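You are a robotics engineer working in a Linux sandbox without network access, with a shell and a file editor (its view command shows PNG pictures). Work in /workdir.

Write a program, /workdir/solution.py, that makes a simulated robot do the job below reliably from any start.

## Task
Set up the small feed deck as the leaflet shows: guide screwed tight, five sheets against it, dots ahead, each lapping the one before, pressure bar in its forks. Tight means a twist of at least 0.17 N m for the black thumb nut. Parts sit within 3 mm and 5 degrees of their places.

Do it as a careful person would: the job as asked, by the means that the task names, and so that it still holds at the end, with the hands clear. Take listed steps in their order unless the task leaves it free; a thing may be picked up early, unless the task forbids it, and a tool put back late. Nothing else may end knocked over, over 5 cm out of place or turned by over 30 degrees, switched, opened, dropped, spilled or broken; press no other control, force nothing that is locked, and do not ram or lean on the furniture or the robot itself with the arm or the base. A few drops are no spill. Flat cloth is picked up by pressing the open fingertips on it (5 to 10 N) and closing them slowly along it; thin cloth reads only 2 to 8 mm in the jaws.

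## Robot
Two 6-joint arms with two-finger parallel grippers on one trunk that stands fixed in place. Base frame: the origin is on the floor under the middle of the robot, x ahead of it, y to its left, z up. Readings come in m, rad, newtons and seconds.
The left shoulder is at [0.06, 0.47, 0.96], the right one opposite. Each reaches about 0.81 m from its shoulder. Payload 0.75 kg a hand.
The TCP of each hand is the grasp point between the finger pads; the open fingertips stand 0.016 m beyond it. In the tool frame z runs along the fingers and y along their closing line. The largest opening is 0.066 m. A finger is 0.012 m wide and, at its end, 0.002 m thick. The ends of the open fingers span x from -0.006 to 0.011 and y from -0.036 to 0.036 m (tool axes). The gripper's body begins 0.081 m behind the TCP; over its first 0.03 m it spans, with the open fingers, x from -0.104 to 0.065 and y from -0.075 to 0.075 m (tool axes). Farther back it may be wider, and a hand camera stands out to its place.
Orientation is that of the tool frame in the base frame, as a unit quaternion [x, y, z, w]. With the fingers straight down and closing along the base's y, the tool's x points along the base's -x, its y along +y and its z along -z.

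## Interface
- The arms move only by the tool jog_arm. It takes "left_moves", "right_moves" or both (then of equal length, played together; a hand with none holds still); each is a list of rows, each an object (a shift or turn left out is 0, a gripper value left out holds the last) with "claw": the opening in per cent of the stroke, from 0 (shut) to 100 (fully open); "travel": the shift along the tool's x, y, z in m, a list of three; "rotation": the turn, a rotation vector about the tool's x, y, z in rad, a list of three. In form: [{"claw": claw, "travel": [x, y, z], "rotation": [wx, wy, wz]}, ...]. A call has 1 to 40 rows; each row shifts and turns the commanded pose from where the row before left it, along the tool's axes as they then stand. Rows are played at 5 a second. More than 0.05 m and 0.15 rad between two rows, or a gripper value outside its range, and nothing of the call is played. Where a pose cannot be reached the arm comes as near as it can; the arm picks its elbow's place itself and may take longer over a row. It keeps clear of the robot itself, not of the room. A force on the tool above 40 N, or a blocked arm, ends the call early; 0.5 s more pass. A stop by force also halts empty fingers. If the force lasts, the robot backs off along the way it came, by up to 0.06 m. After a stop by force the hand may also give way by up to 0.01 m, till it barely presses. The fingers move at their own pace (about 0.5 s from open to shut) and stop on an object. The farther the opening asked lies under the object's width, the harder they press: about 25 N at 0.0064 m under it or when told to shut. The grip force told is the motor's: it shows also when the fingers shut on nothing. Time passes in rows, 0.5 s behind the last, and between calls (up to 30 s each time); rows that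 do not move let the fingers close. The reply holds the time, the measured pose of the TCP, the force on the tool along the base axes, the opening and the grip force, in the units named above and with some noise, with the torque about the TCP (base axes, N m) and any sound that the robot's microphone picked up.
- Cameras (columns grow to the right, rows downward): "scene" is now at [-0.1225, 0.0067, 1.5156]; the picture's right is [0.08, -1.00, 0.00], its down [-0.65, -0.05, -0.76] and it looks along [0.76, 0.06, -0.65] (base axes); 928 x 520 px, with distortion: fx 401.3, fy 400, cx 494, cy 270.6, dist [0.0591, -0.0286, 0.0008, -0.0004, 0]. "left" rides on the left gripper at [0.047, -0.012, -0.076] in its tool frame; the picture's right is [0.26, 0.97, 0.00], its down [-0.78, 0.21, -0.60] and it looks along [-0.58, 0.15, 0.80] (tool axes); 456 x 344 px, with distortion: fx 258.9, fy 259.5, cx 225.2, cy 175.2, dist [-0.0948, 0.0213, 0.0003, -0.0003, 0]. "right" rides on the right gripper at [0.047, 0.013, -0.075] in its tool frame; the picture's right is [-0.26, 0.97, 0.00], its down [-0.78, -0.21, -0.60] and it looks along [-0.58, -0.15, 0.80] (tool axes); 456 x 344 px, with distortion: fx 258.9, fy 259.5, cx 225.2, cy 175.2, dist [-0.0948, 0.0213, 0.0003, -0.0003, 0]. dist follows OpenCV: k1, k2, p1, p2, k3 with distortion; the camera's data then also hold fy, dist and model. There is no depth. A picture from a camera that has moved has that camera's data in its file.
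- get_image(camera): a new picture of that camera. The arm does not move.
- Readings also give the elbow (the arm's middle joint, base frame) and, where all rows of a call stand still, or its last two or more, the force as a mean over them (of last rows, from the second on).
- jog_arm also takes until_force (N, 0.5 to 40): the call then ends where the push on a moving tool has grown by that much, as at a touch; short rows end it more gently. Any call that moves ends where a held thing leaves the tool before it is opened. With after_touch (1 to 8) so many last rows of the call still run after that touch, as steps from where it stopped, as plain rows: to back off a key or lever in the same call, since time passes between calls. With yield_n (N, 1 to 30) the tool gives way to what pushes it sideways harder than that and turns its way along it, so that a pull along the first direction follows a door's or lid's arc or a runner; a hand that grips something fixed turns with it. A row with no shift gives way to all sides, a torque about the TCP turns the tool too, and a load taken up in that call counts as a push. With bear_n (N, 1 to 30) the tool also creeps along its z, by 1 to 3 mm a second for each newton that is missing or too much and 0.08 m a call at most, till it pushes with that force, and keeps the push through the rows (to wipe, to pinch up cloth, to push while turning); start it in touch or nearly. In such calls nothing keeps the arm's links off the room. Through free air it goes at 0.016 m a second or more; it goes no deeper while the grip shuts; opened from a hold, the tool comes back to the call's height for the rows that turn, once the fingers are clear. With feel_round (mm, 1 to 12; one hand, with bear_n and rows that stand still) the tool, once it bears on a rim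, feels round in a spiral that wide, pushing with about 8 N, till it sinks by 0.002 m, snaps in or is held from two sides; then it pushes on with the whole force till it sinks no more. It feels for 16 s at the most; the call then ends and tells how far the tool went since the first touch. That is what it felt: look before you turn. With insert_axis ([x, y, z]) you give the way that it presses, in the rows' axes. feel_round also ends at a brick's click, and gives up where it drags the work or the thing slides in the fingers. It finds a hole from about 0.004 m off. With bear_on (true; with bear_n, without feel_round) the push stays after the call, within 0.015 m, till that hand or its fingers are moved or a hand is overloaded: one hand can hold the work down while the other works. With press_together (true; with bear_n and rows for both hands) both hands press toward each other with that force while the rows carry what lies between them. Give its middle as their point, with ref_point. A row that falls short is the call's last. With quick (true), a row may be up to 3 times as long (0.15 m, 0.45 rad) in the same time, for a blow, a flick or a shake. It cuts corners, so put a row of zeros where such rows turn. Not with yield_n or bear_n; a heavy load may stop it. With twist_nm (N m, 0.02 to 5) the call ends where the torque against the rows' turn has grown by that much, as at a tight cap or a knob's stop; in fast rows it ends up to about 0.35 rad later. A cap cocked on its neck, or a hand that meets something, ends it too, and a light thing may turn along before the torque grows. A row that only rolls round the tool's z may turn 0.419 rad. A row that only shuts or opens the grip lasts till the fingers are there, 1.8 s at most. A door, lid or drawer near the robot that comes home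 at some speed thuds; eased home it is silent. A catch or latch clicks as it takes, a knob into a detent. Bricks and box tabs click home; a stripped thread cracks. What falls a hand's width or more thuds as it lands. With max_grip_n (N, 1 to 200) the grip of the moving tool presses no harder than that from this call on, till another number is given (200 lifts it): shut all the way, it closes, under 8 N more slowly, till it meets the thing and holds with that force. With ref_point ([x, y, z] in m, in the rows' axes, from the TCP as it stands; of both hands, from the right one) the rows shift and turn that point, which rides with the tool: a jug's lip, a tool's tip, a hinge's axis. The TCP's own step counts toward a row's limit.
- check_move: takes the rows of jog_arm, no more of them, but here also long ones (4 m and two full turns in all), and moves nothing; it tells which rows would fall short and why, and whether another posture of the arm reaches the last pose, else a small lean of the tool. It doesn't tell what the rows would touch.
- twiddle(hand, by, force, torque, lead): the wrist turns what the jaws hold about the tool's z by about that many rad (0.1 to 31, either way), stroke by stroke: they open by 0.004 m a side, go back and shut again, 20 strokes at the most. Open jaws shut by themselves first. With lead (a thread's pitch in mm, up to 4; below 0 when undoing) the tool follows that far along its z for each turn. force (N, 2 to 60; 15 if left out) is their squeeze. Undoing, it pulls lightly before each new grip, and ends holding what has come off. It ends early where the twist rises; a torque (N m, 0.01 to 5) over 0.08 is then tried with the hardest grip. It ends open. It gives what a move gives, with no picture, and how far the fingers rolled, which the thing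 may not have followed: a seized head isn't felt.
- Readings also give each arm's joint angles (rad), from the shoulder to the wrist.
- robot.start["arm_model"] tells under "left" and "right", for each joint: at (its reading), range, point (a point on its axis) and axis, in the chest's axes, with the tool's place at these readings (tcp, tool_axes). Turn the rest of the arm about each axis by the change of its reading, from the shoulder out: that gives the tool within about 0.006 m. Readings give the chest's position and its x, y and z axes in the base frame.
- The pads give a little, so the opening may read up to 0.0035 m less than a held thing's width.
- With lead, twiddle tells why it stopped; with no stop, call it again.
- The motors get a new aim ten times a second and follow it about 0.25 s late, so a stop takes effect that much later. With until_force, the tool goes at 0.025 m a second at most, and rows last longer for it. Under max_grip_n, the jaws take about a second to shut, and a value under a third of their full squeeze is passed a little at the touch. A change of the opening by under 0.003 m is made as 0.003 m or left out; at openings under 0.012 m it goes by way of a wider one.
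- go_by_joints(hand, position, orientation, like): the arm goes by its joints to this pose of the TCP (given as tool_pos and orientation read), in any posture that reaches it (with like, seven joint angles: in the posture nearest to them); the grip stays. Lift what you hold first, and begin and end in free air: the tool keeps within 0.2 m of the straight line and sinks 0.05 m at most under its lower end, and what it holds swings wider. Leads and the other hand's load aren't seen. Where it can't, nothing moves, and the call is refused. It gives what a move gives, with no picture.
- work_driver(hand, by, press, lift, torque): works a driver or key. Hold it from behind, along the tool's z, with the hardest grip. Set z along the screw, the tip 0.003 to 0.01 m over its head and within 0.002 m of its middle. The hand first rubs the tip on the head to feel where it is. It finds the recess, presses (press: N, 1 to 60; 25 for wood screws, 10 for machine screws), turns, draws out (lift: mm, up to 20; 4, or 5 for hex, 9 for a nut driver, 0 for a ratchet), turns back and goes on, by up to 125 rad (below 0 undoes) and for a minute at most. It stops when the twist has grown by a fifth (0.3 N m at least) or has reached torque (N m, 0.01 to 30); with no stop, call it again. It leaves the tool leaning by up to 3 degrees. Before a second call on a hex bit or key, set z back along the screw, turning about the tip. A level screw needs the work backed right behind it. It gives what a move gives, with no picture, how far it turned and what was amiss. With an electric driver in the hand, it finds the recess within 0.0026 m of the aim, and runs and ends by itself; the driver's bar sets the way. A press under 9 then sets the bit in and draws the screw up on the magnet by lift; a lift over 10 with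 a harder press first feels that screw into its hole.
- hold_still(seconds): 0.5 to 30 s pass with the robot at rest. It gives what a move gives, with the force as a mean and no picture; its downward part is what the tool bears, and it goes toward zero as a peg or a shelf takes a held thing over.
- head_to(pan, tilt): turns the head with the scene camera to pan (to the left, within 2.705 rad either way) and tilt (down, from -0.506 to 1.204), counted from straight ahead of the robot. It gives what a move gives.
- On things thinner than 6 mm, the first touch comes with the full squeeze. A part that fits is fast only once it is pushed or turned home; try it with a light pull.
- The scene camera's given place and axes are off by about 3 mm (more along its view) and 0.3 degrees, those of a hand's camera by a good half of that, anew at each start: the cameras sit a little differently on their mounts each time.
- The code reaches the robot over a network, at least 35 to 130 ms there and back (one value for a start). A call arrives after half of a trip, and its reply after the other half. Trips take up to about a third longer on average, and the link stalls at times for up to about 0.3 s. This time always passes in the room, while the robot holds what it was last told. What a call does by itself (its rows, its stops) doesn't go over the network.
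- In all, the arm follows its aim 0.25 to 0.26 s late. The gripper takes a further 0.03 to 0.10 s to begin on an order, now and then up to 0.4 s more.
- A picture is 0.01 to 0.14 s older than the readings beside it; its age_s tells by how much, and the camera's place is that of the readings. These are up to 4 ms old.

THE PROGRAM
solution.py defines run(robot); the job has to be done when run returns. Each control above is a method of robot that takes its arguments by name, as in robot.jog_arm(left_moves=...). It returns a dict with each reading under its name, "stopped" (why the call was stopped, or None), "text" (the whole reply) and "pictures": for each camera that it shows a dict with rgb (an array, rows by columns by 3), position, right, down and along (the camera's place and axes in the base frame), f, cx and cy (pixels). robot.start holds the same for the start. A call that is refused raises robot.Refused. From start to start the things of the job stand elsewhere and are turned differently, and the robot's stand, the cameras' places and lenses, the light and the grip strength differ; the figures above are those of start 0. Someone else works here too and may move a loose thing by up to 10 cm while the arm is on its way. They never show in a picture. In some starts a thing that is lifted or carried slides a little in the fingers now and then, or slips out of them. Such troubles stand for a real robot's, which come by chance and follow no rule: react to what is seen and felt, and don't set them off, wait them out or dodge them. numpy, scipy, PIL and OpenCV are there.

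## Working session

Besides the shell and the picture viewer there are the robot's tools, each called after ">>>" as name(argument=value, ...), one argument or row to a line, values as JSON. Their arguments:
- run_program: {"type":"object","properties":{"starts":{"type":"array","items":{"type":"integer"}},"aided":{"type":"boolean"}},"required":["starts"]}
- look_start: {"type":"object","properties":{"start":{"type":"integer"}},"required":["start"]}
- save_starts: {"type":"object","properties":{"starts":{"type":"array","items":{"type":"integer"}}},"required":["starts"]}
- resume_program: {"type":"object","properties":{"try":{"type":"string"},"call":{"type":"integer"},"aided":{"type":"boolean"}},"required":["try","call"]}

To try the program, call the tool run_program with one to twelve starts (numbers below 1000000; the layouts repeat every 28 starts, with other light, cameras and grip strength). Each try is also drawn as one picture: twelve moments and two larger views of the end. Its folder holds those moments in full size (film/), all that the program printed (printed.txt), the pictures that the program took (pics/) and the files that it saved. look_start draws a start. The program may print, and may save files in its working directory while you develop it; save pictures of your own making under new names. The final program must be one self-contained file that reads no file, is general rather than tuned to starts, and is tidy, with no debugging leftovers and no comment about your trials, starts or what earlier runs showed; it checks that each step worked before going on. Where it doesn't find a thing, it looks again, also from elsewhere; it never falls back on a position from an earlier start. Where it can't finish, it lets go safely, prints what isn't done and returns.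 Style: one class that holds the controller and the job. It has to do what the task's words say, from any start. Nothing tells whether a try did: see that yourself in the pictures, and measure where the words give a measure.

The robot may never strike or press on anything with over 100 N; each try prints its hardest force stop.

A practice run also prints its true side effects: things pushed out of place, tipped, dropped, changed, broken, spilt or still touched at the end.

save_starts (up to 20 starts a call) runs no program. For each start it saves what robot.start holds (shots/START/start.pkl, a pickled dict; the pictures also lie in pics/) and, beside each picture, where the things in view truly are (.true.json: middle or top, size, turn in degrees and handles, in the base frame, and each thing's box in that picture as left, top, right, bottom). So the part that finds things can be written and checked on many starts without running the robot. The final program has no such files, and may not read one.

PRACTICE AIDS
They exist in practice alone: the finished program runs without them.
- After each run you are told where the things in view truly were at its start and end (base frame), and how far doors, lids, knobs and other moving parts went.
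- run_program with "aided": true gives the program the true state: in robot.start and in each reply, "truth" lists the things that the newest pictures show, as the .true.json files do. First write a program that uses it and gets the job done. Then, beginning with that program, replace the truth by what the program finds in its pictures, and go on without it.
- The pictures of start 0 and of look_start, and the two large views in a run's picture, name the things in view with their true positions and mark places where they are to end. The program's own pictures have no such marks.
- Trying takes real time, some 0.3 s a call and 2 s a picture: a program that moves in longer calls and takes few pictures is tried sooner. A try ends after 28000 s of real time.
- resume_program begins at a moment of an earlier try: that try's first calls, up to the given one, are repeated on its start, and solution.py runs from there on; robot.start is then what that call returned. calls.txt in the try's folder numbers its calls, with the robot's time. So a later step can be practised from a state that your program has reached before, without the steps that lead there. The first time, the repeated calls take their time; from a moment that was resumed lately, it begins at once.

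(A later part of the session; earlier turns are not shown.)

```bash
cd /workdir && cat shapes.py kinds.py && cat e31.py e37.py full.py
```

```text
# ---------------------------------------------------------------- the parts (mm, in their own frames)

# Colours under neutral light; only their ratios count. 'any' makes no edges.
COLOURS = dict(bed=(215, 205, 200), belt=(58, 80, 50), blue=(22, 80, 160), stop=(66, 58, 56), mat=(108, 120, 102),
               steel=(70, 68, 66), red=(195, 60, 55), alu=(160, 155, 150), nut=(42, 40, 40), paper=(236, 225, 205),
               dot=(145, 35, 32), rubber=(75, 42, 32), brass=(170, 128, 50), black=(12, 12, 12), any=(np.nan,) * 3)

# Deck: origin on the board under its middle, x along the feed, y to the left.
BED, BELT, STUD_TOP, FORK_TOP = 37.0, 41.1, 55.0, 75.0
STUDS = ((47.4, 90), (-77.6, 90))
TAILS = tuple(73.1 - 45 * i for i in range(5))
FORK_X = 107.3
DECK = ([box((-115, 141.5), (-117.5, 117.5), (22, BED), 'bed'),
         box((128.4, 138.4), (-115.6, 45.6), (BED, 48.7), 'stop'),
         box((-144.3, -138.7), (-130, 130), (3, 22.8), 'blue'),
         rod(1, (-124, BED - 11), 11, (-117.5, 117.5), 'any')]
        + [box((-122, 128.4), (y - 9.95, y + 9.95), (BED, BELT), 'belt') for y in (32, 0, -60, -92)]
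        + [box((-138.7, 145.2), (side * 117.5, side * 130.2), (3, BED), 'blue') for side in (1, -1)]
        + [box((95.9, 118.6), (side * 112.5, side * 129.5), (BED, FORK_TOP), 'blue') for side in (1, -1)]
        + [rod(2, stud, 2.95, (BED, STUD_TOP), 'steel') for stud in STUDS]
        + [box((x - 0.8, x + 0.8), (-117.5, -110.5), (BED, BED + 0.05), 'red') for x in TAILS])
DECK_BLOCK = [box((-144.3, 145.2), (-130.2, 130.2), (0, BED), 'any')]

# The board, and the table under it.
BOARD = [box((-175, 385), (-400, 400), (-6, 0), 'mat'), box((-2000, 2000), (-2000, 2000), (-40, -6), 'any')]

# Guide: origin under its middle, the wall on its right. On the bed, the wall's shadow blurs its edges.
WALL_Y, WALL_TOP, PLATE = -26.0, 21.0, 3.0
HOLES = ((45, 11.5), (-80, 11.5))
GUIDE = ([box((-109.8, 109.8), (-24.5, 27.4), (0, PLATE), 'alu'),
          box((-109.8, 109.8), (-27.4, -24.5), (0, WALL_TOP), 'alu')]
         + [rod(2, hole, 3.5, (PLATE, PLATE + 0.05), 'belt') for hole in HOLES])
FITTED_GUIDE = [GUIDE[0], box((-109.8, 109.8), (-27.4, -24.5), (0, WALL_TOP), 'any')]

# Nut: origin in the middle of its underside.
NUT_HEIGHT = 14.0
NUT = [rod(2, (0, 0), 12, (4.3, NUT_HEIGHT), 'nut'), rod(2, (0, 0), 8.5, (0, 4.3), 'nut'),
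       rod(2, (0, 0), 3.35, (NUT_HEIGHT, NUT_HEIGHT + 0.05), 'black')]

# A nut that has fallen onto its head; and one on its rim, with the origin in its head and the collar toward x.
UPTURNED_NUT = [rod(2, (0, 0), 12, (0, 9.7), 'nut'), rod(2, (0, 0), 8.5, (9.7, NUT_HEIGHT), 'nut'), NUT[2]]
TIPPED_NUT = [rod(0, (0, 0), 12, (-4.85, 4.85), 'nut'), rod(0, (0, 0), 8.5, (4.85, 9.15), 'nut'),
              rod(0, (0, 0), 3.35, (-4.9, 9.2), 'black')]

# Sheet: origin in the middle of its underside, x along it, the dots on its left.
SHEET_THICKNESS, SHEET_HALF_WIDTH = 2.6, 27.2
SHEET = ([box((-80.2, 80.2), (-SHEET_HALF_WIDTH, SHEET_HALF_WIDTH), (0, SHEET_THICKNESS), 'paper')]
         + [rod(2, (x, 17), 4.1, (SHEET_THICKNESS, SHEET_THICKNESS + 0.05), 'dot') for x in (-57, -19, 19, 57)])
STAND = [box((x - 4, x + 4), (-18, 18), (0, 8.6), 'any') for x in (-55, 55)]

# Bar: origin in the middle of its shaft, x along it toward the short end.
BAR = ([rod(0, (0, 0), 4, (-122, 122), 'steel')]
       + [rod(0, (0, 0), 21.5, (x - 5, x + 5), 'rubber') for x in (0, 60)]
       + [rod(0, (0, 0), 8, (x - 9, x + 9), 'brass') for x in (0, 60)])

# The room: about how high the board lies, and the plate that the arms stand on (base frame, m).
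TABLE_HEIGHT = 0.74
PLATE_FRONT, PLATE_TOP = 0.18, 0.828
ARM_PLATE = [box((-300, 1000 * PLATE_FRONT), (-610, 610), (780, 1000 * PLATE_TOP), 'any')], np.eye(4)

# Leaflet: it leans back from this pose in the deck's frame.
LEAFLET = [box((0, 20), (-212, 212), (0, 330), 'paper')], frame([0.182, 0, 0], about('y', 0.63))

# Where the parts belong on the deck (mm), how much thread a nut runs down, and twists for it (N m).
SHEET_Y, SHEET_STEP = -29.8, 45.0
THREAD, SNUG, TIGHT, AMPLE = 6.3, 0.13, 0.18, 0.37
STAGING_COST, CLEARLY = 4.0, 0.13
ATTEMPTS, REPEATS = 14, 6
WHOLE_BOARD = (0.22, 0.45)


# ---------------------------------------------------------------- how each kind of part is held and put down

def spread_of(level, height, tilt, yaw):
    """Covariance of a pose from its likely errors in mm and degrees."""
    return np.diag(np.r_[np.array([level, level, height]) * MM, np.radians([tilt, tilt, yaw])] ** 2)


def pose_at(x, y, z, yaw=0.0):
    """A level pose from mm and degrees."""
    return frame(np.array([x, y, z]) * MM, about('z', np.radians(yaw)))


def turned_ways(axis, degrees, price):
    """Turns of a part about one of its own axes, each with its cost."""
    return [(price * (angle / 45) ** 2, frame(axes=about(axis, np.radians(angle)))) for angle in degrees]


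def raised_ways(lifts, rolls):
    """Poses from which a sheet may be let go: lifted a little, and with its front edge tipped up."""
    rear = np.array([0, -SHEET_HALF_WIDTH * MM, 0])
    return [(lift / 8 + (roll / 13) ** 2, nudged(np.eye(4), np.r_[0, 0, lift * MM, np.radians(roll), 0, 0], rear))
            for lift in lifts for roll in rolls]


def tipped_way(solids, degrees):
    """The pose of a thing on level ground after it has been tipped ahead."""
    tipped = frame(axes=about('y', np.radians(degrees)))
    outline = carry(tipped, outline_of(solids, 2 * MM))
    return shifted(tipped, -np.r_[outline[:, :2].mean(0), outline[:, 2].min()])


def fallen_nut(solids, middle, floor, **traits):
    """The kind of a nut that has fallen over. It is put down a quarter turn nearer to upright, or at need as it was."""
    grips = [(abs(abs(pitch) - 45) / 8, grip_at(middle, 0, floor + 3.5 * (abs(pitch) < 25), heading, pitch))
             for heading, pitches in ((0, (52, 46, 40, 20, 0)), (180, (-38, -32, -26, 0, 20))) for pitch in pitches]
    releases = [(cost, tipped_way(solids, degrees)) for cost, degrees in ((0, 90), (3, 78), (30, 0))]
    stages = [pose_at(x, -235, 0.5, yaw) for x in range(-140, 141, 56) for yaw in (0, -20, 20, -40, 40)]
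    return SimpleNamespace(**{**vars(KINDS.nut), **traits, 'solids': solids, 'fitted': solids, 'grips': grips,
                              'releases': releases, 'stages': stages})


# grips: where the tool may hold the part; ways and releases: how else the part may be posed at its pick and its
# place; stages: where on the deck it may be put down between two grips; play: how it may sit in the fingers;
# limits: how far it may be seen off its place (along its x, y and z in mm, turned in degrees); twins: other poses
# in which it looks much the same; shows: the least share of its edges that a hand's camera finds.
AS_IT_IS = turned_ways('z', [0], 0)
ANY_HEADING = turned_ways('z', range(-135, 136, 15), 0.02)
BAR_LYING = frame([0, 0, 22 * MM], about('y', -0.044))
KINDS = SimpleNamespace(
    guide=SimpleNamespace(
        name='guide', solids=GUIDE, fitted=FITTED_GUIDE, lying=pose_at(0, 0, 0.5), round=False, limits=(4, 4, 3, 2.5),
        twins=[pose_at(0, 0, 0, 180)], shows=0.55,
        width=3 * MM, opening=26 * MM, shut=0.0, release=20 * MM, force=200, play=(1, 0.5, 0.6, 3, 1, 0.7),
        grips=[((pitch / 35) ** 2 + (x / 25) ** 2, grip_at(x, WALL_Y, PLATE + 3, 0, pitch))
               for x in (0, -15, -30) for pitch in (0, 10, 20, 30, 38, 45, -12, -25)],
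        ways=AS_IT_IS, releases=AS_IT_IS, stages=[pose_at(-5, y, BELT) for y in (-30, 16, -76)]),
    nut=SimpleNamespace(
        name='nut', solids=NUT, fitted=NUT, lying=pose_at(0, 0, 0.5), round=True, limits=(4, 4, 3, 180),
        twins=[], shows=0.5,
        width=24.2 * MM, opening=40 * MM, shut=0.0, release=34 * MM, force=200, play=(1.5, 0.5, 0.4, 0.3, 0.5, 0.3),
        grips=[((pitch / 22) ** 2, grip_at(1, 0, 3.5, 0, pitch)) for pitch in (0, 10, 20, 28, 35, 42, 48, -15, -30)],
        ways=ANY_HEADING, releases=ANY_HEADING, stages=[pose_at(-90, y, BELT) for y in (32, 0, -60, -92)]),
    sheet=SimpleNamespace(
        name='sheet', solids=SHEET, fitted=SHEET, lying=pose_at(0, 0, 8.8), round=False, limits=(2.2, 2.2, 2.5, 3.5),
        twins=[pose_at(0, 0, 0, 180), pose_at(38, 0, 0), pose_at(-38, 0, 0)], shows=0.55,
        width=54.4 * MM, opening=FULL_OPENING, shut=47 * MM, release=FULL_OPENING, force=8, play=(2, 1, 1.5, 1, 2, 1),
        grips=[((pitch / 40) ** 2 + (x / 35) ** 2, grip_at(x * way, 0, -2.5, 90 - 90 * way, pitch))
               for way in (1, -1) for x in (0, -10, -28, -45, -66, 10, 28) for pitch in (0, 12, 22, 32, 40, -15)]
        + [(8 + (pitch / 25) ** 2 + (x / 25) ** 2, grip_at(x * way, 0, 1.5, 90 - 90 * way, pitch))
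           for way in (1, -1) for x in (0, -20) for pitch in (0, 12, 22, 32, 40)],
        ways=AS_IT_IS, releases=raised_ways((2, 4.5, 7, 10), (0, 5, 10, 15, 20)),
        stages=[pose_at(x, y, BELT, -90) for x in (-100, -55) for y in (-36, -45)]),
    bar=SimpleNamespace(
        name='bar', solids=BAR, fitted=BAR, lying=BAR_LYING, round=False, limits=(2.2, 4.5, 3, 1.5),
        twins=[pose_at(60, 0, 0, 180), pose_at(60, 0, 0), pose_at(-60, 0, 0)], shows=0.42,
        width=8 * MM, opening=24 * MM, shut=0.0, release=20 * MM, force=200, play=(2, 0.5, 1.5, 0.3, 3, 0.7),
        grips=[((pitch / 30) ** 2 + abs(x - 30) / 100, grip_at(x + 0.25 * pitch * way, 0, -9, 90 - 90 * way, pitch))
               for way in (1, -1) for x in (30, -28) for pitch in (0, 10, 20, -10, -20, -28)],
        ways=turned_ways('x', (0, 15, -15, 30, -30), 2), releases=turned_ways('x', range(-48, 49, 8), 1.5),
        stages=[pose_at(-40, y, 0) @ BAR_LYING for y in (-230, -290)]))
KINDS.upturned = fallen_nut(UPTURNED_NUT, 0, 1.5, ways=turned_ways('z', range(-180, 180, 15), 0))
KINDS.tipped = fallen_nut(TIPPED_NUT, -2.5, -9, ways=AS_IT_IS, lying=pose_at(0, 0, 12.5), round=False,
                          limits=(4, 4, 3, 6))
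GUIDE_PLACE, BAR_PLACE = pose_at(2.4, 78.5, BED), pose_at(FORK_X, 0, 66, -90)

# Grips for turning a nut: the tool's pitch (degrees), and how high its tips stay over the nut's underside (mm).
STROKE_GRIPS = ([(pitch, 3.5) for pitch in (0, 10, 18, 25, 31, 37, 43, 48, 52, 56)]
                + [(pitch, 6) for pitch in (39, 42, 45, 48)])

# How the shut fingertips may stand at the edge of a part that they push along x: the origin is on its top, and they
# reach down by some mm. And how they may stand over the top of a part that they drag.
PUSH_GAP, PUSH_SLACK = 4 * MM, 1.5 * MM
PUSH_TIPS = [((pitch / 30) ** 2 + abs(np.cos(np.radians(heading))) + 4 * shallow, grip_at(0, 0, floor, heading, pitch))
             for heading in range(-180, 180, 30) for pitch in (0, 14, 26, 36, 45, 53)
             for shallow, floor in enumerate((-4.6, -3.0, -1.6))]
DRAG_TIPS = [((pitch / 30) ** 2, grip_at(0, 0, 5, heading, pitch))
             for heading in (0, 45, -45, 90, -90) for pitch in (0, 15, 30, 42, -15)]


def is_fallen(kind):
    return kind is not getattr(KINDS, kind.name)


def misfit(kind, pose, place):
    """How far a part lies from its place, as a share of its limits."""
    axes = 1 if kind is KINDS.bar else 3
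    turned = np.arccos(np.clip((pose[:3, :axes] * place[:3, :axes]).sum(0).min(), -1, 1))
    shares = np.r_[carry(inverse(place), pose[:3, 3]) / MM, np.degrees(turned)] / kind.limits
    return max(np.hypot(*shares[:2]), *np.abs(shares[2:]))


def adopt(job, nuts=2):
    """state after guide and nuts are on"""
    job.attempt(job.survey)
    k = lambda n: [p for p in job.parts if p.kind.name == n]
    g = k('guide')[0]
    g.pose, g.solids, g.lost, g.task, g.placed = job.deck @ GUIDE_PLACE, FITTED_GUIDE, False, 'guide', True
    spare = sorted(k('nut'), key=lambda p: not p.lost)
    for p, s in list(zip(spare, STUDS))[:nuts]:
        p.pose, p.landmark, p.lost, p.task, p.placed, p.turns = job.on_thread(s, THREAD), True, False, s, True, THREAD
    report(job)
    return k


def tsheet(job, near, name='sheet'):
    T = truth_of(job, name, near)
    if not T:
        return None
    T = T[0]
    d = [t for t in job.robot.truth if t['name'] == 'small feed deck']
    if d:
        STATE['tdeck'] = frame([*d[0]['centre'][:2], d[0]['centre'][2] - 0.038], about('z', np.radians(d[0]['yaw'] + 90)))
    D = STATE.get('tdeck', job.deck)
    return np.r_[carry(inverse(D), T['centre']) * 1000, T['yaw'] - np.degrees(yaw_of(D)), T['tilt']]


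def restart(robot):
    r = dict(robot.hold_still(seconds=0.5))
    r['pictures'] = {c: robot.get_image(camera=c)['pictures'][c] for c in ('left', 'right')}
    robot.start = r
    job = FeedDeckJob(robot)
    STATE['job'] = job
    return job


def rejoin(robot, path):
    job = restore(FeedDeckJob, robot, path)
    STATE['job'] = job
    r = robot.hold_still(seconds=0.5)
    for arm in job.arms:
        job.take_in(arm, r)
        job.forget_aim(arm)
        arm.parked = True
    return job


KX = fallen_nut(NUT, 0, 3.5, ways=KINDS.upturned.ways)
KX.releases = [r for r in KX.releases if r[0] < 4]
rng = np.random.default_rng()
NUTS, SHEETS = True, True


def spill_nut(job, stud):
    nut = job.part_for(stud, KINDS.nut, job.on_thread(stud, 0))
    nut.kind, nut.solids = KX, KX.solids
    try:
        for _ in range(3):
            plan = job.plan(nut, None)
            if plan.cost == np.inf:
                return
            if job.pick(nut, plan):
                break
        arm = plan.arm
        for _ in range(300):
            over = rng.random() < 0.3
            spot = pose_at(rng.uniform(-120, 100), rng.uniform(-100, 30) if over else rng.uniform(-290, -150), BELT * over + rng.uniform(5, 40), rng.uniform(-180, 180))
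            tool = job.deck @ spot @ tipped_way(NUT, rng.uniform(80, 115)) @ arm.grip
            if strain(arm, tool) < 2 and job.clear(tool, FULL_OPENING, nut, nut.pose):
                break
        job.travel(arm, tool)
        arm.held = None
        job.set_opening(arm, 0.04)
        nut.pose, nut.lost = frame(nut.pose[:3, 3]), True
        job.robot.hold_still(seconds=1.5)
    finally:
        nut.kind, nut.solids = KINDS.nut, NUT
    job.free_hands()
    job.overview()
    print('nut', tsheet(job, nut.pose[:3, 3], 'nut').round(), loud=True)


def spill_sheet(job, layer):
    place = job.sheet_place(layer)
    sheet = job.part_for(layer, KINDS.sheet, place)
    plan = job.fetch(sheet, place)
    arm = plan.arm
    for _ in range(300):
        step = np.r_[np.array([rng.uniform(-22, 14), rng.uniform(-12, 0), rng.uniform(6, 28)]) * MM, 0, 0, np.radians(rng.uniform(-5, 5))]
        tool = nudged(plan.end, step, plan.end[:3, 3]) @ arm.grip
        if strain(arm, tool) < np.inf and job.clear(tool, FULL_OPENING, sheet, sheet.pose):
            break
    job.go(arm, tool)
    job.settle(arm, tool, 2, 2, 2, tries=2)
    arm.held = None
    job.set_opening(arm, FULL_OPENING)
    sheet.lost = True
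    job.robot.hold_still(seconds=1.0)
    job.free_hands()
    job.overview()
    print('sheet', layer, (tsheet(job, sheet.pose[:3, 3]) - [100 - 45 * layer, -30, 42, -90, 0]).round(), loud=True)


def dev_run(robot):
    job = FeedDeckJob(robot)
    STATE['job'] = job
    for i, step in list(enumerate(job.steps()))[:UPTO]:
        print('#### step %d %s' % (i, step[0]))
        STATE['why'], spilled = [], False
        job.setbacks = 0
        try:
            if step[1] == job.set_nut and NUTS:
                spilled = True
                spill_nut(job, step[2])
            if step[0].startswith('sheet') and SHEETS:
                spilled = True
                spill_sheet(job, step[2] - 1)
        except RuntimeError as e:
            print('setup', e, loud=True)
            job.attempt(job.free_hands)
        if spilled:
            checkpoint(job, 's%d' % i)
        c0 = STATE['calls']
        ok = job.attempt(*step[1:])
        if spilled or STATE['why']:
            print('   step %d' % i, 'OK' if ok else 'FAILED', ''.join(STATE['why']), STATE['calls'] - c0, loud=True)
        if not ok:
            break
        checkpoint(job, str(i + 1))
    job.attempt(job.withdraw)
    verdict(job)


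_print0 = print


def print(*a, loud=False, **k):
    s = str(a[0])
    if s.startswith('Setback'):
        STATE.setdefault('why', []).append(next((c for key, c in (('no hand', 'P'), ('slipped', 's'), ('not found', 'F'), ('between', 'b'), ('not where', 'w'), ('no longer', 'u'), ('not lie', 'l'), ('stopped', 'X'), ('get where', 'g'), ('not to be seen', 'n'), ('held up', 'h')) if key in s), '?'))
        return _print(*a, file=TRACE, flush=True)
    _print0(*a, loud=loud, **k)


for _name in ('shove', 'drag', 'lay_sheet', 'put_aside'):
    def _wrap(name, f):
        def g(self, *a, **k):
            r = f(self, *a, **k)
            STATE.setdefault('why', []).append(dict(shove='>' if r else '/', drag='~', lay_sheet='L', put_aside='A')[name])
            return r
        setattr(FeedDeckJob, name, g)
    _wrap(_name, getattr(FeedDeckJob, _name))


RESUME = None
DROPS = {}
UPTO = 99
STATE['verbose'] = True
STATE['loud'] = False


def report(job):
    for p in job.parts:
        if not p.lost and job.deck is not None:
            print('   %s %s %s' % (p.kind.name, p.task, ondeck(job, p.pose)))


def traced(cls, names):
    def wrap(name):
        f = getattr(cls, name)

        def g(self, *a, **k):
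            c0 = STATE['calls']
            try:
                r = f(self, *a, **k)
            except Exception as e:
                print('  [%d-%d] %s raised %s' % (c0, STATE['calls'], name, e))
                raise
            extra = ''
            arm = next((x for x in a if isinstance(x, SimpleNamespace) and hasattr(x, 'side')), None)
            if name == 'settle':
                extra = '%s %s' % (r, gmm(a[1], arm.tool))
            elif name in ('plan',):
                extra = 'inf' if r.cost == np.inf else '%s cost %.1f staged %s grip %s end %s' % (r.arm.name, r.cost, r.staged, mm(r.grip), ondeck(self, r.end))
            elif name == 'plan_strokes':
                extra = 'inf' if r.cost == np.inf else '%s pitch %.0f from %.0f to %.0f' % (r.arm.name, np.degrees(np.arccos(-r.grip[2, 2])), np.degrees(r.first), np.degrees(r.last))
            elif name == 'stroke':
                p = a[1]
                last = self.robot.last
                extra = 'turns %.2f %s %s w %.1f miss %s F %s T %s' % (a[0].turns, r, [t['yaw'] for t in truth_of(self, 'nut', a[0].pose[:3, 3])[:1]], 1000 * p.arm.width, 1000 * ((p.arm.tool @ inverse(p.grip))[:3, 3] - a[0].pose[:3, 3]), last[p.arm.name + '_wrist_force'], last[p.arm.name + '_wrist_torque'])
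            elif name in ('check_hold', 'lower'):
                last = self.robot.last
                extra = str(r) + ' held %s w %.1f F %s' % (ondeck(self, arm.held.pose), 1000 * arm.width, last[arm.name + '_wrist_force'])
            elif name in ('make_out_nut', 'recognise', 'lies_at', 'search', 'nudge', 'work_free', 'shove', 'drag') and a[0].pose is not None:
                extra = '%s %s %s' % (r, next((n for n, v in vars(KINDS).items() if v is a[0].kind), 'x'), ondeck(self, a[0].pose))
                if self.robot.truth:
                    e = held_error(self, None, a[0])
                    extra += ' err %s' % (e if e is None else e.round(1))
            elif name in ('droop', 'locate_hand'):
                extra = str(r)
            print('  [%d-%d] %s %s' % (c0, STATE['calls'], name, extra))
            return r
        setattr(cls, name, g)
    for name in names:
        wrap(name)


traced(FeedDeckJob, 'make_out_nut work_free shove drag put_aside settle plan plan_strokes stroke check_hold lower recognise lies_at pick let_go search free_hands travel nudge'.split())


CENTRE = dict(guide=(0, 0, 10.5), nut=(0, 0, 7), sheet=(0, 0, 1.3), bar=(0, 0, 0))
_play = FeedDeckJob.play


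def held_error(job, arm, part):
    c = carry(part.pose, np.array(CENTRE[part.kind.name]) * MM)
    T = truth_of(job, part.kind.name, c)
    d = [t for t in (job.robot.truth or []) if t['name'] == 'small feed deck']
    if d:
        STATE['deck_off'] = np.array(d[0]['centre']) - carry(job.deck, [0, 0, 0.038])
    if not T or np.linalg.norm(T[0]['centre'] - c) > 0.2:
        return None
    return np.r_[(T[0]['centre'] - c - STATE.get('deck_off', 0)) * 1000, T[0]['tilt'], np.degrees(np.arccos(min(part.pose[2, 2], 1))), T[0]['yaw'], np.degrees(yaw_of(part.pose))]


def play(self, arm, aims, **options):
    part = arm.held
    try:
        return _play(self, arm, aims, **options)
    finally:
        if part and self.robot.truth:
            e = held_error(self, arm, part)
            if e is not None:
                print('         held %d %s err %s w %.1f z %.0f' % (STATE['calls'], part.kind.name, e.round(1), 1000 * arm.width, ondeck(self, part.pose)[2]))


FeedDeckJob.play = play


_steer = FeedDeckJob.steer


def steer(self, arm, path, **options):
    lead = arm.lead
    r = _steer(self, arm, path, **options)
    J = [j for j in path if not np.isscalar(j)]
    if J:
        now = joints_for(arm.side, arm.read)
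        f = lambda v: str((1000 * v).round().astype(int).tolist()).replace(' ', '')
        print('         steer %d want %s miss %s lead %s way %s reach %.0f' % (STATE['calls'], f(J[-1] - r[1]), f(now - J[-1]), f(lead), f(r[2] / 1000), 1000 * np.linalg.norm(wrist_of(arm.side, arm.aim))))
    return r


FeedDeckJob.steer = steer


def verdict(job):
    job.overview()
    T = job.robot.truth
    if not T:
        return
    d = [t for t in T if t['name'] == 'small feed deck'][0]
    D = frame([d['centre'][0], d['centre'][1], 0.736], about('z', yaw_of(job.deck)))
    out = []
    for name, places in (('guide', [(2.0, 78.5, 46)]), ('nut', [(47.4, 90, 46), (-77.6, 90, 46)]), ('bar', [(107.3, 0, 66.5)]),
                         ('sheet', [(100 - 45 * k, -30, 44 if k else 42) for k in range(5)])):
        P = [carry(inverse(D), t['centre']) * 1000 for t in T if name in t['name']]
        for place in places:
            if P:
                e = min((p - place for p in P), key=np.linalg.norm)
                out.append('%s%s' % (name[0], '.' if np.hypot(*e[:2]) < 1.5 and abs(e[2]) < 1.2 else str(e.round().astype(int).tolist()).replace(' ', '')))
            else:
                out.append(name[0] + '?')
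    print(' '.join(out), loud=True)


def dev_run(robot):
    job, first = FeedDeckJob(robot) if not RESUME else restore(FeedDeckJob, robot, RESUME[0]), RESUME[1] if RESUME else 0
    STATE['job'] = job
    steps = job.steps()
    done = []
    for i, step in list(enumerate(steps))[first:UPTO]:
        print('#### step %d %s' % (i, step[0]))
        if not job.attempt(*step[1:]):
            break
        done.append(i)
        if i == 0:
            print('deck', mm(job.deck))
            report(job)
        checkpoint(job, str(i + 1))
    job.attempt(job.withdraw)
    report(job)
    print('done', done[-1:], ''.join(STATE.get('drops', [])), loud=True)
    verdict(job)
```

```bash
cd /workdir && cat job1.py
```

```text
# ---------------------------------------------------------------- what the readings miss

# The error of an arm: its joints' offsets, a shift and turn of its base, a shift of the tool,
# and a shift and turn that hold only near the present posture.
ERROR_SIZES = np.array([0.012, 0.015, 0.015, 0.05, 0.05, 0.05] + [0.007] * 3 + [0.005] * 3 + [0.001] * 3
                       + [0.0007] * 3 + [0.003] * 3)

# The doubt in a camera's aim (rad) up to which the deck is matched without a search.
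SURE_AIM = 0.015

# Views from which an arm learns its errors: the tool's height (m), and its swing, pitch and roll (rad).
CALIBRATION_VIEWS = ((0.2, 0, 0, 0), (0.14, 0.5, 0.3, 0), (0.16, -0.5, -0.1, 0.15), (0.14, 0, 0.2, -0.25))


def error_slopes(pose):
    """How the errors other than the joints' shift and turn the tool."""
    eye, zero = np.eye(3), np.zeros((3, 3))
    lever = np.cross(eye, pose[:3, 3] - [0.45, 0, 0.78]).T
    return np.block([[eye, lever, pose[:3, :3], eye, zero], [zero, eye, zero, zero, eye]])


def true_of(arm, read):
    pose, _ = forward(arm.side, joints_for(arm.side, read) + arm.error[:6])
    return nudged(pose, error_slopes(pose) @ arm.error[6:], pose[:3, 3])


def as_mounted(arm, pose):
    return nudged(pose, -error_slopes(pose) @ arm.error[6:], pose[:3, 3])


def joints_to(arm, target):
    """The joint readings at which the tool truly stands at the target, or as near as it reaches."""
    return joints_for(arm.side, drawn_in(arm.side, as_mounted(arm, target), WRIST_REACH + 0.005)) - arm.error[:6]


def strain(arm, tool):
    """The cost of a pose for an arm, which grows toward the end of its reach and near the robot's own plate."""
    if np.linalg.norm(wrist_of(arm.side, tool)) > WRIST_REACH + 0.04:
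        return np.inf
    pose = as_mounted(arm, tool)
    reach, joints = np.linalg.norm(wrist_of(arm.side, pose)), joints_for(arm.side, pose) - arm.error[:6]
    if reach > WRIST_REACH or np.any(joints < JOINT_LOW) or np.any(joints > JOINT_HIGH):
        return np.inf
    room = distances([ARM_PLATE], carry(forward(arm.side, joints)[0], OPEN_HAND)).min() if tool[0, 3] < 0.33 else 1
    return (max(reach - 0.565, 0) / 0.025) ** 2 + max(abs(joints[5]) - 2, 0) + (max(0.022 - room, 0) / 0.005) ** 2


class FeedDeckJob:
    """Controls both arms and sets up the feed deck."""

    def __init__(self, robot):
        self.robot = robot
        self.arms = [self.new_arm('left', -1), self.new_arm('right', 1)]
        self.deck = None
        self.parts, self.stands = [], []
        self.setbacks = 0
        self.chance = np.random.default_rng(0)

    def new_arm(self, name, side):
        start = self.robot.start
        read = self.reading(start, name)
        mount = inverse(read) @ make_view(start['pictures'][name]).pose
        return SimpleNamespace(name=name, side=side, read=read, aim=read, tool=read, given_mount=mount, mount=mount,
                               width=start[name + '_gripper_width'], angles=start[name + '_joint angles'],
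                               parked=False, aim_known=False, held=None, grip=None, grip_width=None, origin=None,
                               lead=np.zeros(6), error=np.zeros(len(ERROR_SIZES)), doubt=np.diag(ERROR_SIZES ** 2))

    # ------------------------------------------------------------ readings

    @staticmethod
    def reading(reply, name):
        return frame(reply[name + '_tool_pos'], Rotation.from_quat(reply[name + '_orientation']).as_matrix())

    def note(self, arm, read):
        """Takes in a new reading of the tool's pose; what was known only of the old posture fades."""
        step = gap(arm.read, read)
        fade = np.ones(len(ERROR_SIZES))
        fade[-6:] = np.exp(-(np.linalg.norm(step[:3]) + 0.2 * np.linalg.norm(step[3:])) / 0.2)
        arm.error = arm.error * fade
        arm.doubt = arm.doubt * np.outer(fade, fade) + np.diag((1 - fade ** 2) * ERROR_SIZES ** 2)
        arm.read, arm.tool = read, true_of(arm, read)
        if arm.held:
            arm.held.pose = arm.tool @ inverse(arm.grip)

    def take_in(self, arm, reply):
        self.note(arm, self.reading(reply, arm.name))
        arm.width, arm.angles = reply[arm.name + '_gripper_width'], reply[arm.name + '_joint angles']
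        return reply

    @staticmethod
    def holds(arm, kind):
        return max(kind.width - 0.0045, 0.0008) < arm.width < kind.width + 0.004

    # ------------------------------------------------------------ moving

    def play(self, arm, aims, **options):
        """Takes the commanded pose through these poses; a number among them is an opening."""
        rows, start = [], arm.tool
        for aim in aims:
            if np.isscalar(aim):
                rows.append({'claw': float(np.clip(100 * aim / FULL_OPENING, 0, 100))})
                continue
            for pose in between(arm.aim, aim, 0.049, 0.148):
                step = inverse(arm.aim) @ pose
                rows.append({'travel': step[:3, 3].tolist(), 'rotation': turn_of(step).tolist()})
                arm.aim = pose
        for first in range(0, len(rows), 40):
            reply = self.take_in(arm, self.robot.jog_arm(**{arm.name + '_moves': rows[first:first + 40]}, **options))
            if reply['stopped']:
                self.forget_aim(arm)
                break
            if 'out of reach' in reply['text']:
                arm.aim, arm.aim_known = forward(arm.side, joints_for(arm.side, arm.read) + arm.lead)[0], False
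        if arm.held and not self.holds(arm, arm.held.kind):
            part, arm.held, back = arm.held, None, gap(arm.tool, start)[:2]
            part.lost, part.trail = True, unit(back) * min(np.linalg.norm(back), 0.08)
            raise RuntimeError('the %s slipped out of the fingers' % part.kind.name)
        return reply

    @staticmethod
    def forget_aim(arm):
        """After a stop the commanded pose is about where the tool is, and known only roughly."""
        arm.aim, arm.lead, arm.aim_known = arm.read, np.zeros(6), False

    def renew_aim(self, arm):
        """Sets the commanded pose anew. Needs free air."""
        aim = forward(arm.side, joints_for(arm.side, arm.read) + SAG)[0]
        try:
            self.take_in(arm, self.robot.go_by_joints(
                hand=arm.name, position=aim[:3, 3].tolist(), like=list(arm.angles),
                orientation=Rotation.from_matrix(aim[:3, :3]).as_quat().tolist()))
        except self.robot.Refused:
            return
        arm.aim, arm.lead, arm.aim_known = aim, SAG, True

    def steer(self, arm, path, **options):
        """Goes through joint readings, leading each joint by the play that its friction gives it."""
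        arm.parked = False
        start = joints = joints_for(arm.side, arm.read)
        way, aims = np.zeros(6), []
        for wanted in path:
            if not np.isscalar(wanted):
                moving = np.abs(wanted - joints) * JOINT_LEVER > 0.3 * MM
                way, joints = np.where(moving, np.sign(wanted - joints), way), np.where(moving, wanted, joints)
                wanted = forward(arm.side, wanted + arm.lead + way * JOINT_PLAY)[0]
            aims.append(wanted)
        return self.play(arm, aims, **options), start, way

    def glide(self, arm, path, **options):
        """Steers through free air, and learns where the middle of each joint's play now lies."""
        reply, start, way = self.steer(arm, path, **options)
        if reply['stopped']:
            raise RuntimeError('the %s arm was stopped: %s' % (arm.name, reply['stopped']))
        miss = gap(arm.read, arm.aim)
        if np.linalg.norm(miss[:3]) > 0.06 or np.linalg.norm(miss[3:]) > 0.25:
            self.forget_aim(arm)
            raise RuntimeError('the %s arm did not follow' % arm.name)
        joints = joints_for(arm.side, arm.read)
        off = joints_for(arm.side, arm.aim) - joints - arm.lead
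        slid = np.clip(way * (joints - start) / JOINT_PLAY - 0.2, 0, 0.8)
        arm.lead = arm.lead + np.where(np.abs(off) > JOINT_PLAY, 0.8 * (off - np.sign(off) * JOINT_PLAY),
                                       slid * (off - way * JOINT_PLAY))
        return reply

    def follow(self, arm, poses, **options):
        return self.glide(arm, [pose if np.isscalar(pose) else joints_to(arm, pose) for pose in poses], **options)

    def go(self, arm, target, pace=0.035, **options):
        return self.follow(arm, between(arm.tool, target, pace), **options)

    def correction(self, arm, target, weights):
        """Joint readings that mend the tool's error with little movement of the stiffest joints."""
        joints = joints_for(arm.side, arm.read)
        slopes = forward(arm.side, joints)[1] * weights[:, None]
        miss, cost = gap(arm.tool, target) * weights, (8 * JOINT_PLAY * JOINT_LEVER) ** 2
        step = np.linalg.solve(slopes.T @ slopes + np.diag(cost), slopes.T @ miss)
        cost = np.where(np.abs(step) * JOINT_LEVER > 0.4 * MM, cost, 1e3)
        return joints + np.linalg.solve(slopes.T @ slopes + np.diag(cost), slopes.T @ miss)

    def settle(self, arm, target, level=0.7, height=1.0, yaw=1.0, tries=8):
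        """Corrects the tool's pose till it is within these limits (mm and degrees); level may be a pair for x and y."""
        weights = 0.7 * MM / np.r_[np.r_[level * np.ones(2), height] * MM, np.radians([1.2, 1.2, yaw])]
        for attempt in range(tries + 1):
            miss = gap(arm.tool, target) * weights / (0.7 * MM)
            if max(np.hypot(*miss[:2]), abs(miss[2]), np.hypot(*miss[3:5]), abs(miss[5])) < 1 + 0.06 * attempt:
                return True
            if attempt < tries:
                self.glide(arm, [self.correction(arm, target, weights)])
        return False

    def reach(self, arm, target, *limits):
        """Settles the tool at a target that it has to get to."""
        lead = arm.lead
        if not self.settle(arm, target, *limits, tries=10) and np.linalg.norm(gap(arm.tool, target)[:3]) > 3 * MM:
            arm.lead = lead
            self.steer(arm, [joints_for(arm.side, arm.read)])
            raise RuntimeError('the %s hand does not get where it should' % arm.name)

    def stir(self, arm, radius, twist, turns=3):
        """Circles the tool level from the wrist, out to a radius and back, while it twists to and fro."""
        joints = joints_for(arm.side, arm.read)
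        slopes = forward(arm.side, joints)[1][[0, 1, 5], 3:]
        shares = np.linspace(0, 1, 9 * turns + 1)[1:]
        reach, angles = radius * np.abs(np.sin(np.pi * shares)) ** 0.7, 2 * np.pi * turns * shares
        steps = np.c_[reach * np.cos(angles), reach * np.sin(angles), twist * np.sin(1.67 * angles)]
        steps[-1] = 0
        self.steer(arm, [joints + np.r_[0, 0, 0, np.linalg.solve(slopes, step)] for step in steps])

    def travel(self, arm, target):
        """Goes up, across and down to a pose, with the other arm out of the way."""
        for other in self.arms:
            if other is not arm and not other.parked:
                self.park(other)
        self.cross(arm, target)

    def route(self, arm, target, height):
        """The poses of a way up, across at this height or above, and down."""
        stops = [shifted(pose, UP * max(self.ground() + height - pose[2, 3], 0)) for pose in (arm.tool, target)]
        first, last = (np.r_[pose[:3, 3], joints_to(arm, pose)] for pose in stops)
        stops[1:1] = [frame(stop[:3], forward(arm.side, stop[3:])[0][:3, :3])
                      for stop in np.linspace(first, last, int(np.abs(last - first)[[3, 8]].sum() / 1.7) + 2)[1:-1]]
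        across = [pose for start, end in zip(stops, stops[1:]) for pose in between(start, end, 0.03)]
        return between(arm.tool, stops[0], 0.025), [stops[0]] + across, between(stops[-1], target, 0.025)

    def cross(self, arm, target):
        """Goes up, across and down to a pose; what the hand holds is carried no higher than it must be."""
        step, heights, points = gap(arm.tool, target), [0.125], hand_points(arm.width)[0]
        if np.linalg.norm(step[:2]) < 0.015 and np.linalg.norm(step[3:]) < 0.15:
            heights = [0.0]
        elif arm.held:
            heights = np.arange(0.06, 0.17, 0.012)
            points = np.vstack([points, carry(inverse(arm.grip), outline_of(arm.held.solids, 15 * MM))])
        for height in heights:
            up, across, down = self.route(arm, target, height)
            if all(distances(self.obstacles(arm.held), carry(pose, points)).min() > 0.032 for pose in across):
                break
        if not arm.aim_known:
            self.follow(arm, up)
            self.renew_aim(arm)
            up = []
        self.follow(arm, up + across + down)

    def park(self, arm):
        self.cross(arm, frame([0.3, -0.52 * arm.side, 1.08], DOWN))
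        arm.parked = True

    def ground(self):
        return TABLE_HEIGHT if self.deck is None else self.deck[2, 3]

    # ------------------------------------------------------------ looking

    def look(self, arm):
        """A picture from the hand's camera, with the pose that this camera truly has."""
        view = make_view(self.robot.get_image(camera=arm.name)['pictures'][arm.name])
        self.note(arm, view.pose @ inverse(arm.given_mount))
        view.pose = arm.tool @ arm.mount
        hide_fingers(view, arm.mount, arm.width)
        return view

    def bodies(self, but=None):
        """The board, the stands of the sheets, and the parts whose places are known."""
        parts = [(part.solids, part.pose) for part in self.parts if part is not but and not part.lost]
        return [(BOARD, self.deck)] + self.stands + parts

    def scenery(self):
        return [(LEAFLET[0], self.deck @ LEAFLET[1]), ARM_PLATE]

    def obstacles(self, but=None):
        if self.deck is None:
            return []
        return [(DECK, self.deck)] + self.scenery() + self.bodies(but)

    def match_deck(self, view, pivot, spread, angle):
        """Lays the deck onto a picture from a camera whose aim is in doubt by this angle.

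        Most of its edges run along the feed and also fit when shifted that way, so in much doubt shifts are tried.
        """
        deck = [(DECK, self.deck)] + [(part.solids, part.pose) for part in self.parts if part.landmark]
        others = self.scenery() + self.bodies()
        if angle <= SURE_AIM:
            return fit_edges(view, deck, others, pivot, spread, (7, 4, 2.5, 2), along=True)
        fits = []
        for shift in np.outer([0, -0.015, 0.015, -0.03, 0.03], self.deck[:3, 0]):
            moved, rest = ([(solids, shifted(pose, shift)) for solids, pose in group] for group in (deck, others))
            aim = search_aim(view, moved, rest, min(3 * angle, 0.15))
            step = np.r_[shift + np.cross(aim, pivot + shift - view.pose[:3, 3]), aim]
            fits.append(fit_edges(view, deck, others, pivot, spread, (12, 10, 8, 6, 4, 2.5, 2), step=step, along=True))
            if fits[-1].share > 0.85:
                break
        return max(fits, key=lambda fit: fit.share - 0.002 * fit.step @ np.linalg.solve(spread, fit.step))

    def locate_hand(self, arm, view):
        """Corrects the arm's errors by how the deck lies in a picture of its camera; gives the share of it that fits.

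        Where the deck does not show, it has been moved or is covered; every other attempt assumes the second.
        """
        pivot = arm.tool[:3, 3]
        slopes = np.c_[forward(arm.side, joints_for(arm.side, arm.tool))[1], error_slopes(arm.tool)]
        spread = slopes @ arm.doubt @ slopes.T
        angle = max(np.sqrt(np.trace(spread[3:, 3:])), np.sqrt(np.trace(spread[:3, :3])) / 0.3)
        fit = self.match_deck(view, pivot, spread, angle)
        if fit.share < 0.33 and len(fit.good) > 150 and angle <= SURE_AIM and self.setbacks % 2 == 0:
            raise RuntimeError('the deck is not where it should be')
        if fit.share < 0.58 or fit.count < 30:
            return 0.0
        gain = arm.doubt @ slopes.T @ np.linalg.inv(spread)
        wanted, before = inverse(nudged(np.eye(4), fit.step, pivot)) @ arm.tool, arm.error
        for _ in range(3):
            arm.error = before + gain @ (gap(true_of(arm, arm.read), wanted) + slopes @ (arm.error - before))
        arm.doubt = arm.doubt - gain @ (spread - fit.spread) @ gain.T
        self.note(arm, arm.read)
        view.pose = arm.tool @ arm.mount
        return fit.share

    def viewpoint(self, arm, point, height, swing=0.0, pitch=0.0, roll=0.0):
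        """A pose with the tool this high over the board from which the hand's camera sees a point."""
        way = point - shoulder_of(arm.side)
        axes = tool_axes(np.arctan2(way[1], way[0]) + swing, pitch, roll)
        along, offset = axes @ arm.mount[:3, 2], axes @ arm.mount[:3, 3]
        eye = point + along * (self.ground() + height + offset[2] - point[2]) / along[2]
        pose = drawn_in(arm.side, frame(eye - offset, axes), WRIST_REACH - 0.01)
        return shifted(pose, UP * max(PLATE_TOP + 0.05 - pose[2, 3], 0) * (pose[0, 3] < PLATE_FRONT + 0.13))

    def observe(self, point, height=0.125, swing=0.0):
        """A picture of a point from the nearer hand; the one that is out already counts as a little nearer."""
        arm = min(self.arms, key=lambda arm: np.linalg.norm(point - shoulder_of(arm.side)) + 0.1 * arm.parked)
        poses = [self.viewpoint(arm, point, height, swing + more) for more in (0, 0.5, -0.5, 1.0, -1.0)]
        beside = point[None] - [0.035, 0, 0.01]
        self.travel(arm, min(poses, key=lambda pose: screened([ARM_PLATE], (pose @ arm.mount)[:3, 3], beside)[0]))
        view = self.look(arm)
        self.locate_hand(arm, view)
        return view

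    def calibrate(self, arm):
        """Learns where the camera sits on the hand, and how the arm's readings err, from views of the deck."""
        arm.error, arm.doubt = np.zeros(len(ERROR_SIZES)), np.diag(ERROR_SIZES ** 2)
        shots, mounts, shares = [], [arm.given_mount], []
        middle = carry(self.deck, [0.01, 0, BED * MM])
        for height, swing, pitch, roll in np.roll(CALIBRATION_VIEWS, self.setbacks, 0):
            self.travel(arm, self.viewpoint(arm, middle, height, swing * arm.side, pitch, roll * arm.side))
            self.take_in(arm, self.robot.hold_still(seconds=0.5))
            shots.append(make_view(self.robot.get_image(camera=arm.name)['pictures'][arm.name]))
            mounts.append(inverse(arm.read) @ shots[-1].pose)
        arm.given_mount = nudged(mounts[0], np.mean([gap(mounts[0], mount) for mount in mounts], 0), mounts[0][:3, 3])
        arm.mount = mount_from_fingers(shots, arm.given_mount)
        for view in shots:
            self.note(arm, view.pose @ inverse(arm.given_mount))
            view.pose = arm.tool @ arm.mount
            hide_fingers(view, arm.mount, arm.width)
            shares.append(self.locate_hand(arm, view))
        if np.median(shares) < 0.74 - 0.03 * self.setbacks:
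            raise RuntimeError('the %s hand could not make out the deck' % arm.name)

    def overview(self, pan=0.0, tilt=0.95):
        """A picture from the head with both arms out of the way."""
        for arm in self.arms:
            if not arm.parked:
                self.park(arm)
        self.robot.head_to(pan=pan, tilt=tilt)
        return make_view(self.robot.get_image(camera='scene')['pictures']['scene'])

    def deck_in(self, view):
        """The pose of the deck in a picture from the head, or None. Once it is known, its height stays."""
        known, best = [] if self.deck is None else [self.deck], (0, None)
        found = search_level(view, DECK, frame([0.48, 0, self.ground()]), [], (0.2, 0.3),
                             np.radians([0, -5, 5, -10, 10]), width=2.0)
        for pose in known + likeliest(found, 3):
            fit = fit_edges(view, [(DECK, pose)], [(BOARD, pose)] + self.parts_on_deck(pose), pose[:3, 3],
                            spread_of(20, 0.1 if known else 15, 0.2, 4), (5, 4, 3, 2, 2), 6 * MM, along=True)
            if fit.share > 0.45 and fit.count > 1.05 * best[0]:
                pose = nudged(pose, fit.step, pose[:3, 3])
                best = fit.count, frame(pose[:3, 3], about('z', yaw_of(pose)))
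        return best[1]

    def on_deck(self, part):
        """Whether a part lies on the deck, or was last seen there."""
        return (part.pose is not None and part.pose[2, 3] > self.ground() + 0.03
                and distances([(DECK_BLOCK, self.deck)], part.pose[None, :3, 3])[0] < 0.05)

    def parts_on_deck(self, deck):
        return [(part.solids, deck @ inverse(self.deck) @ part.pose)
                for part in filter(self.on_deck, self.parts) if not part.lost]

    def find_deck(self):
        """Finds the deck from the head, if need be with the head turned; what lies on a shifted deck goes along."""
        for pan, tilt in ((0.0, 0.95), (0.2, 0.85), (-0.2, 1.05)):
            view = self.overview(pan, tilt)
            deck = self.deck_in(view)
            if deck is None:
                continue
            if self.deck is None:
                self.deck = deck
            elif np.linalg.norm(gap(self.deck, deck)[:2]) > 5 * MM or abs(gap(self.deck, deck)[5]) > 0.02:
                deck[2, 3] = self.ground()
                for part in list(filter(self.on_deck, self.parts)):
                    part.pose = deck @ inverse(self.deck) @ part.pose
                self.deck = deck
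                for arm in self.arms:
                    arm.doubt = arm.doubt + np.diag(ERROR_SIZES ** 2 * (np.arange(len(ERROR_SIZES)) >= 6))
            return view
        raise RuntimeError('the deck was not found')
```

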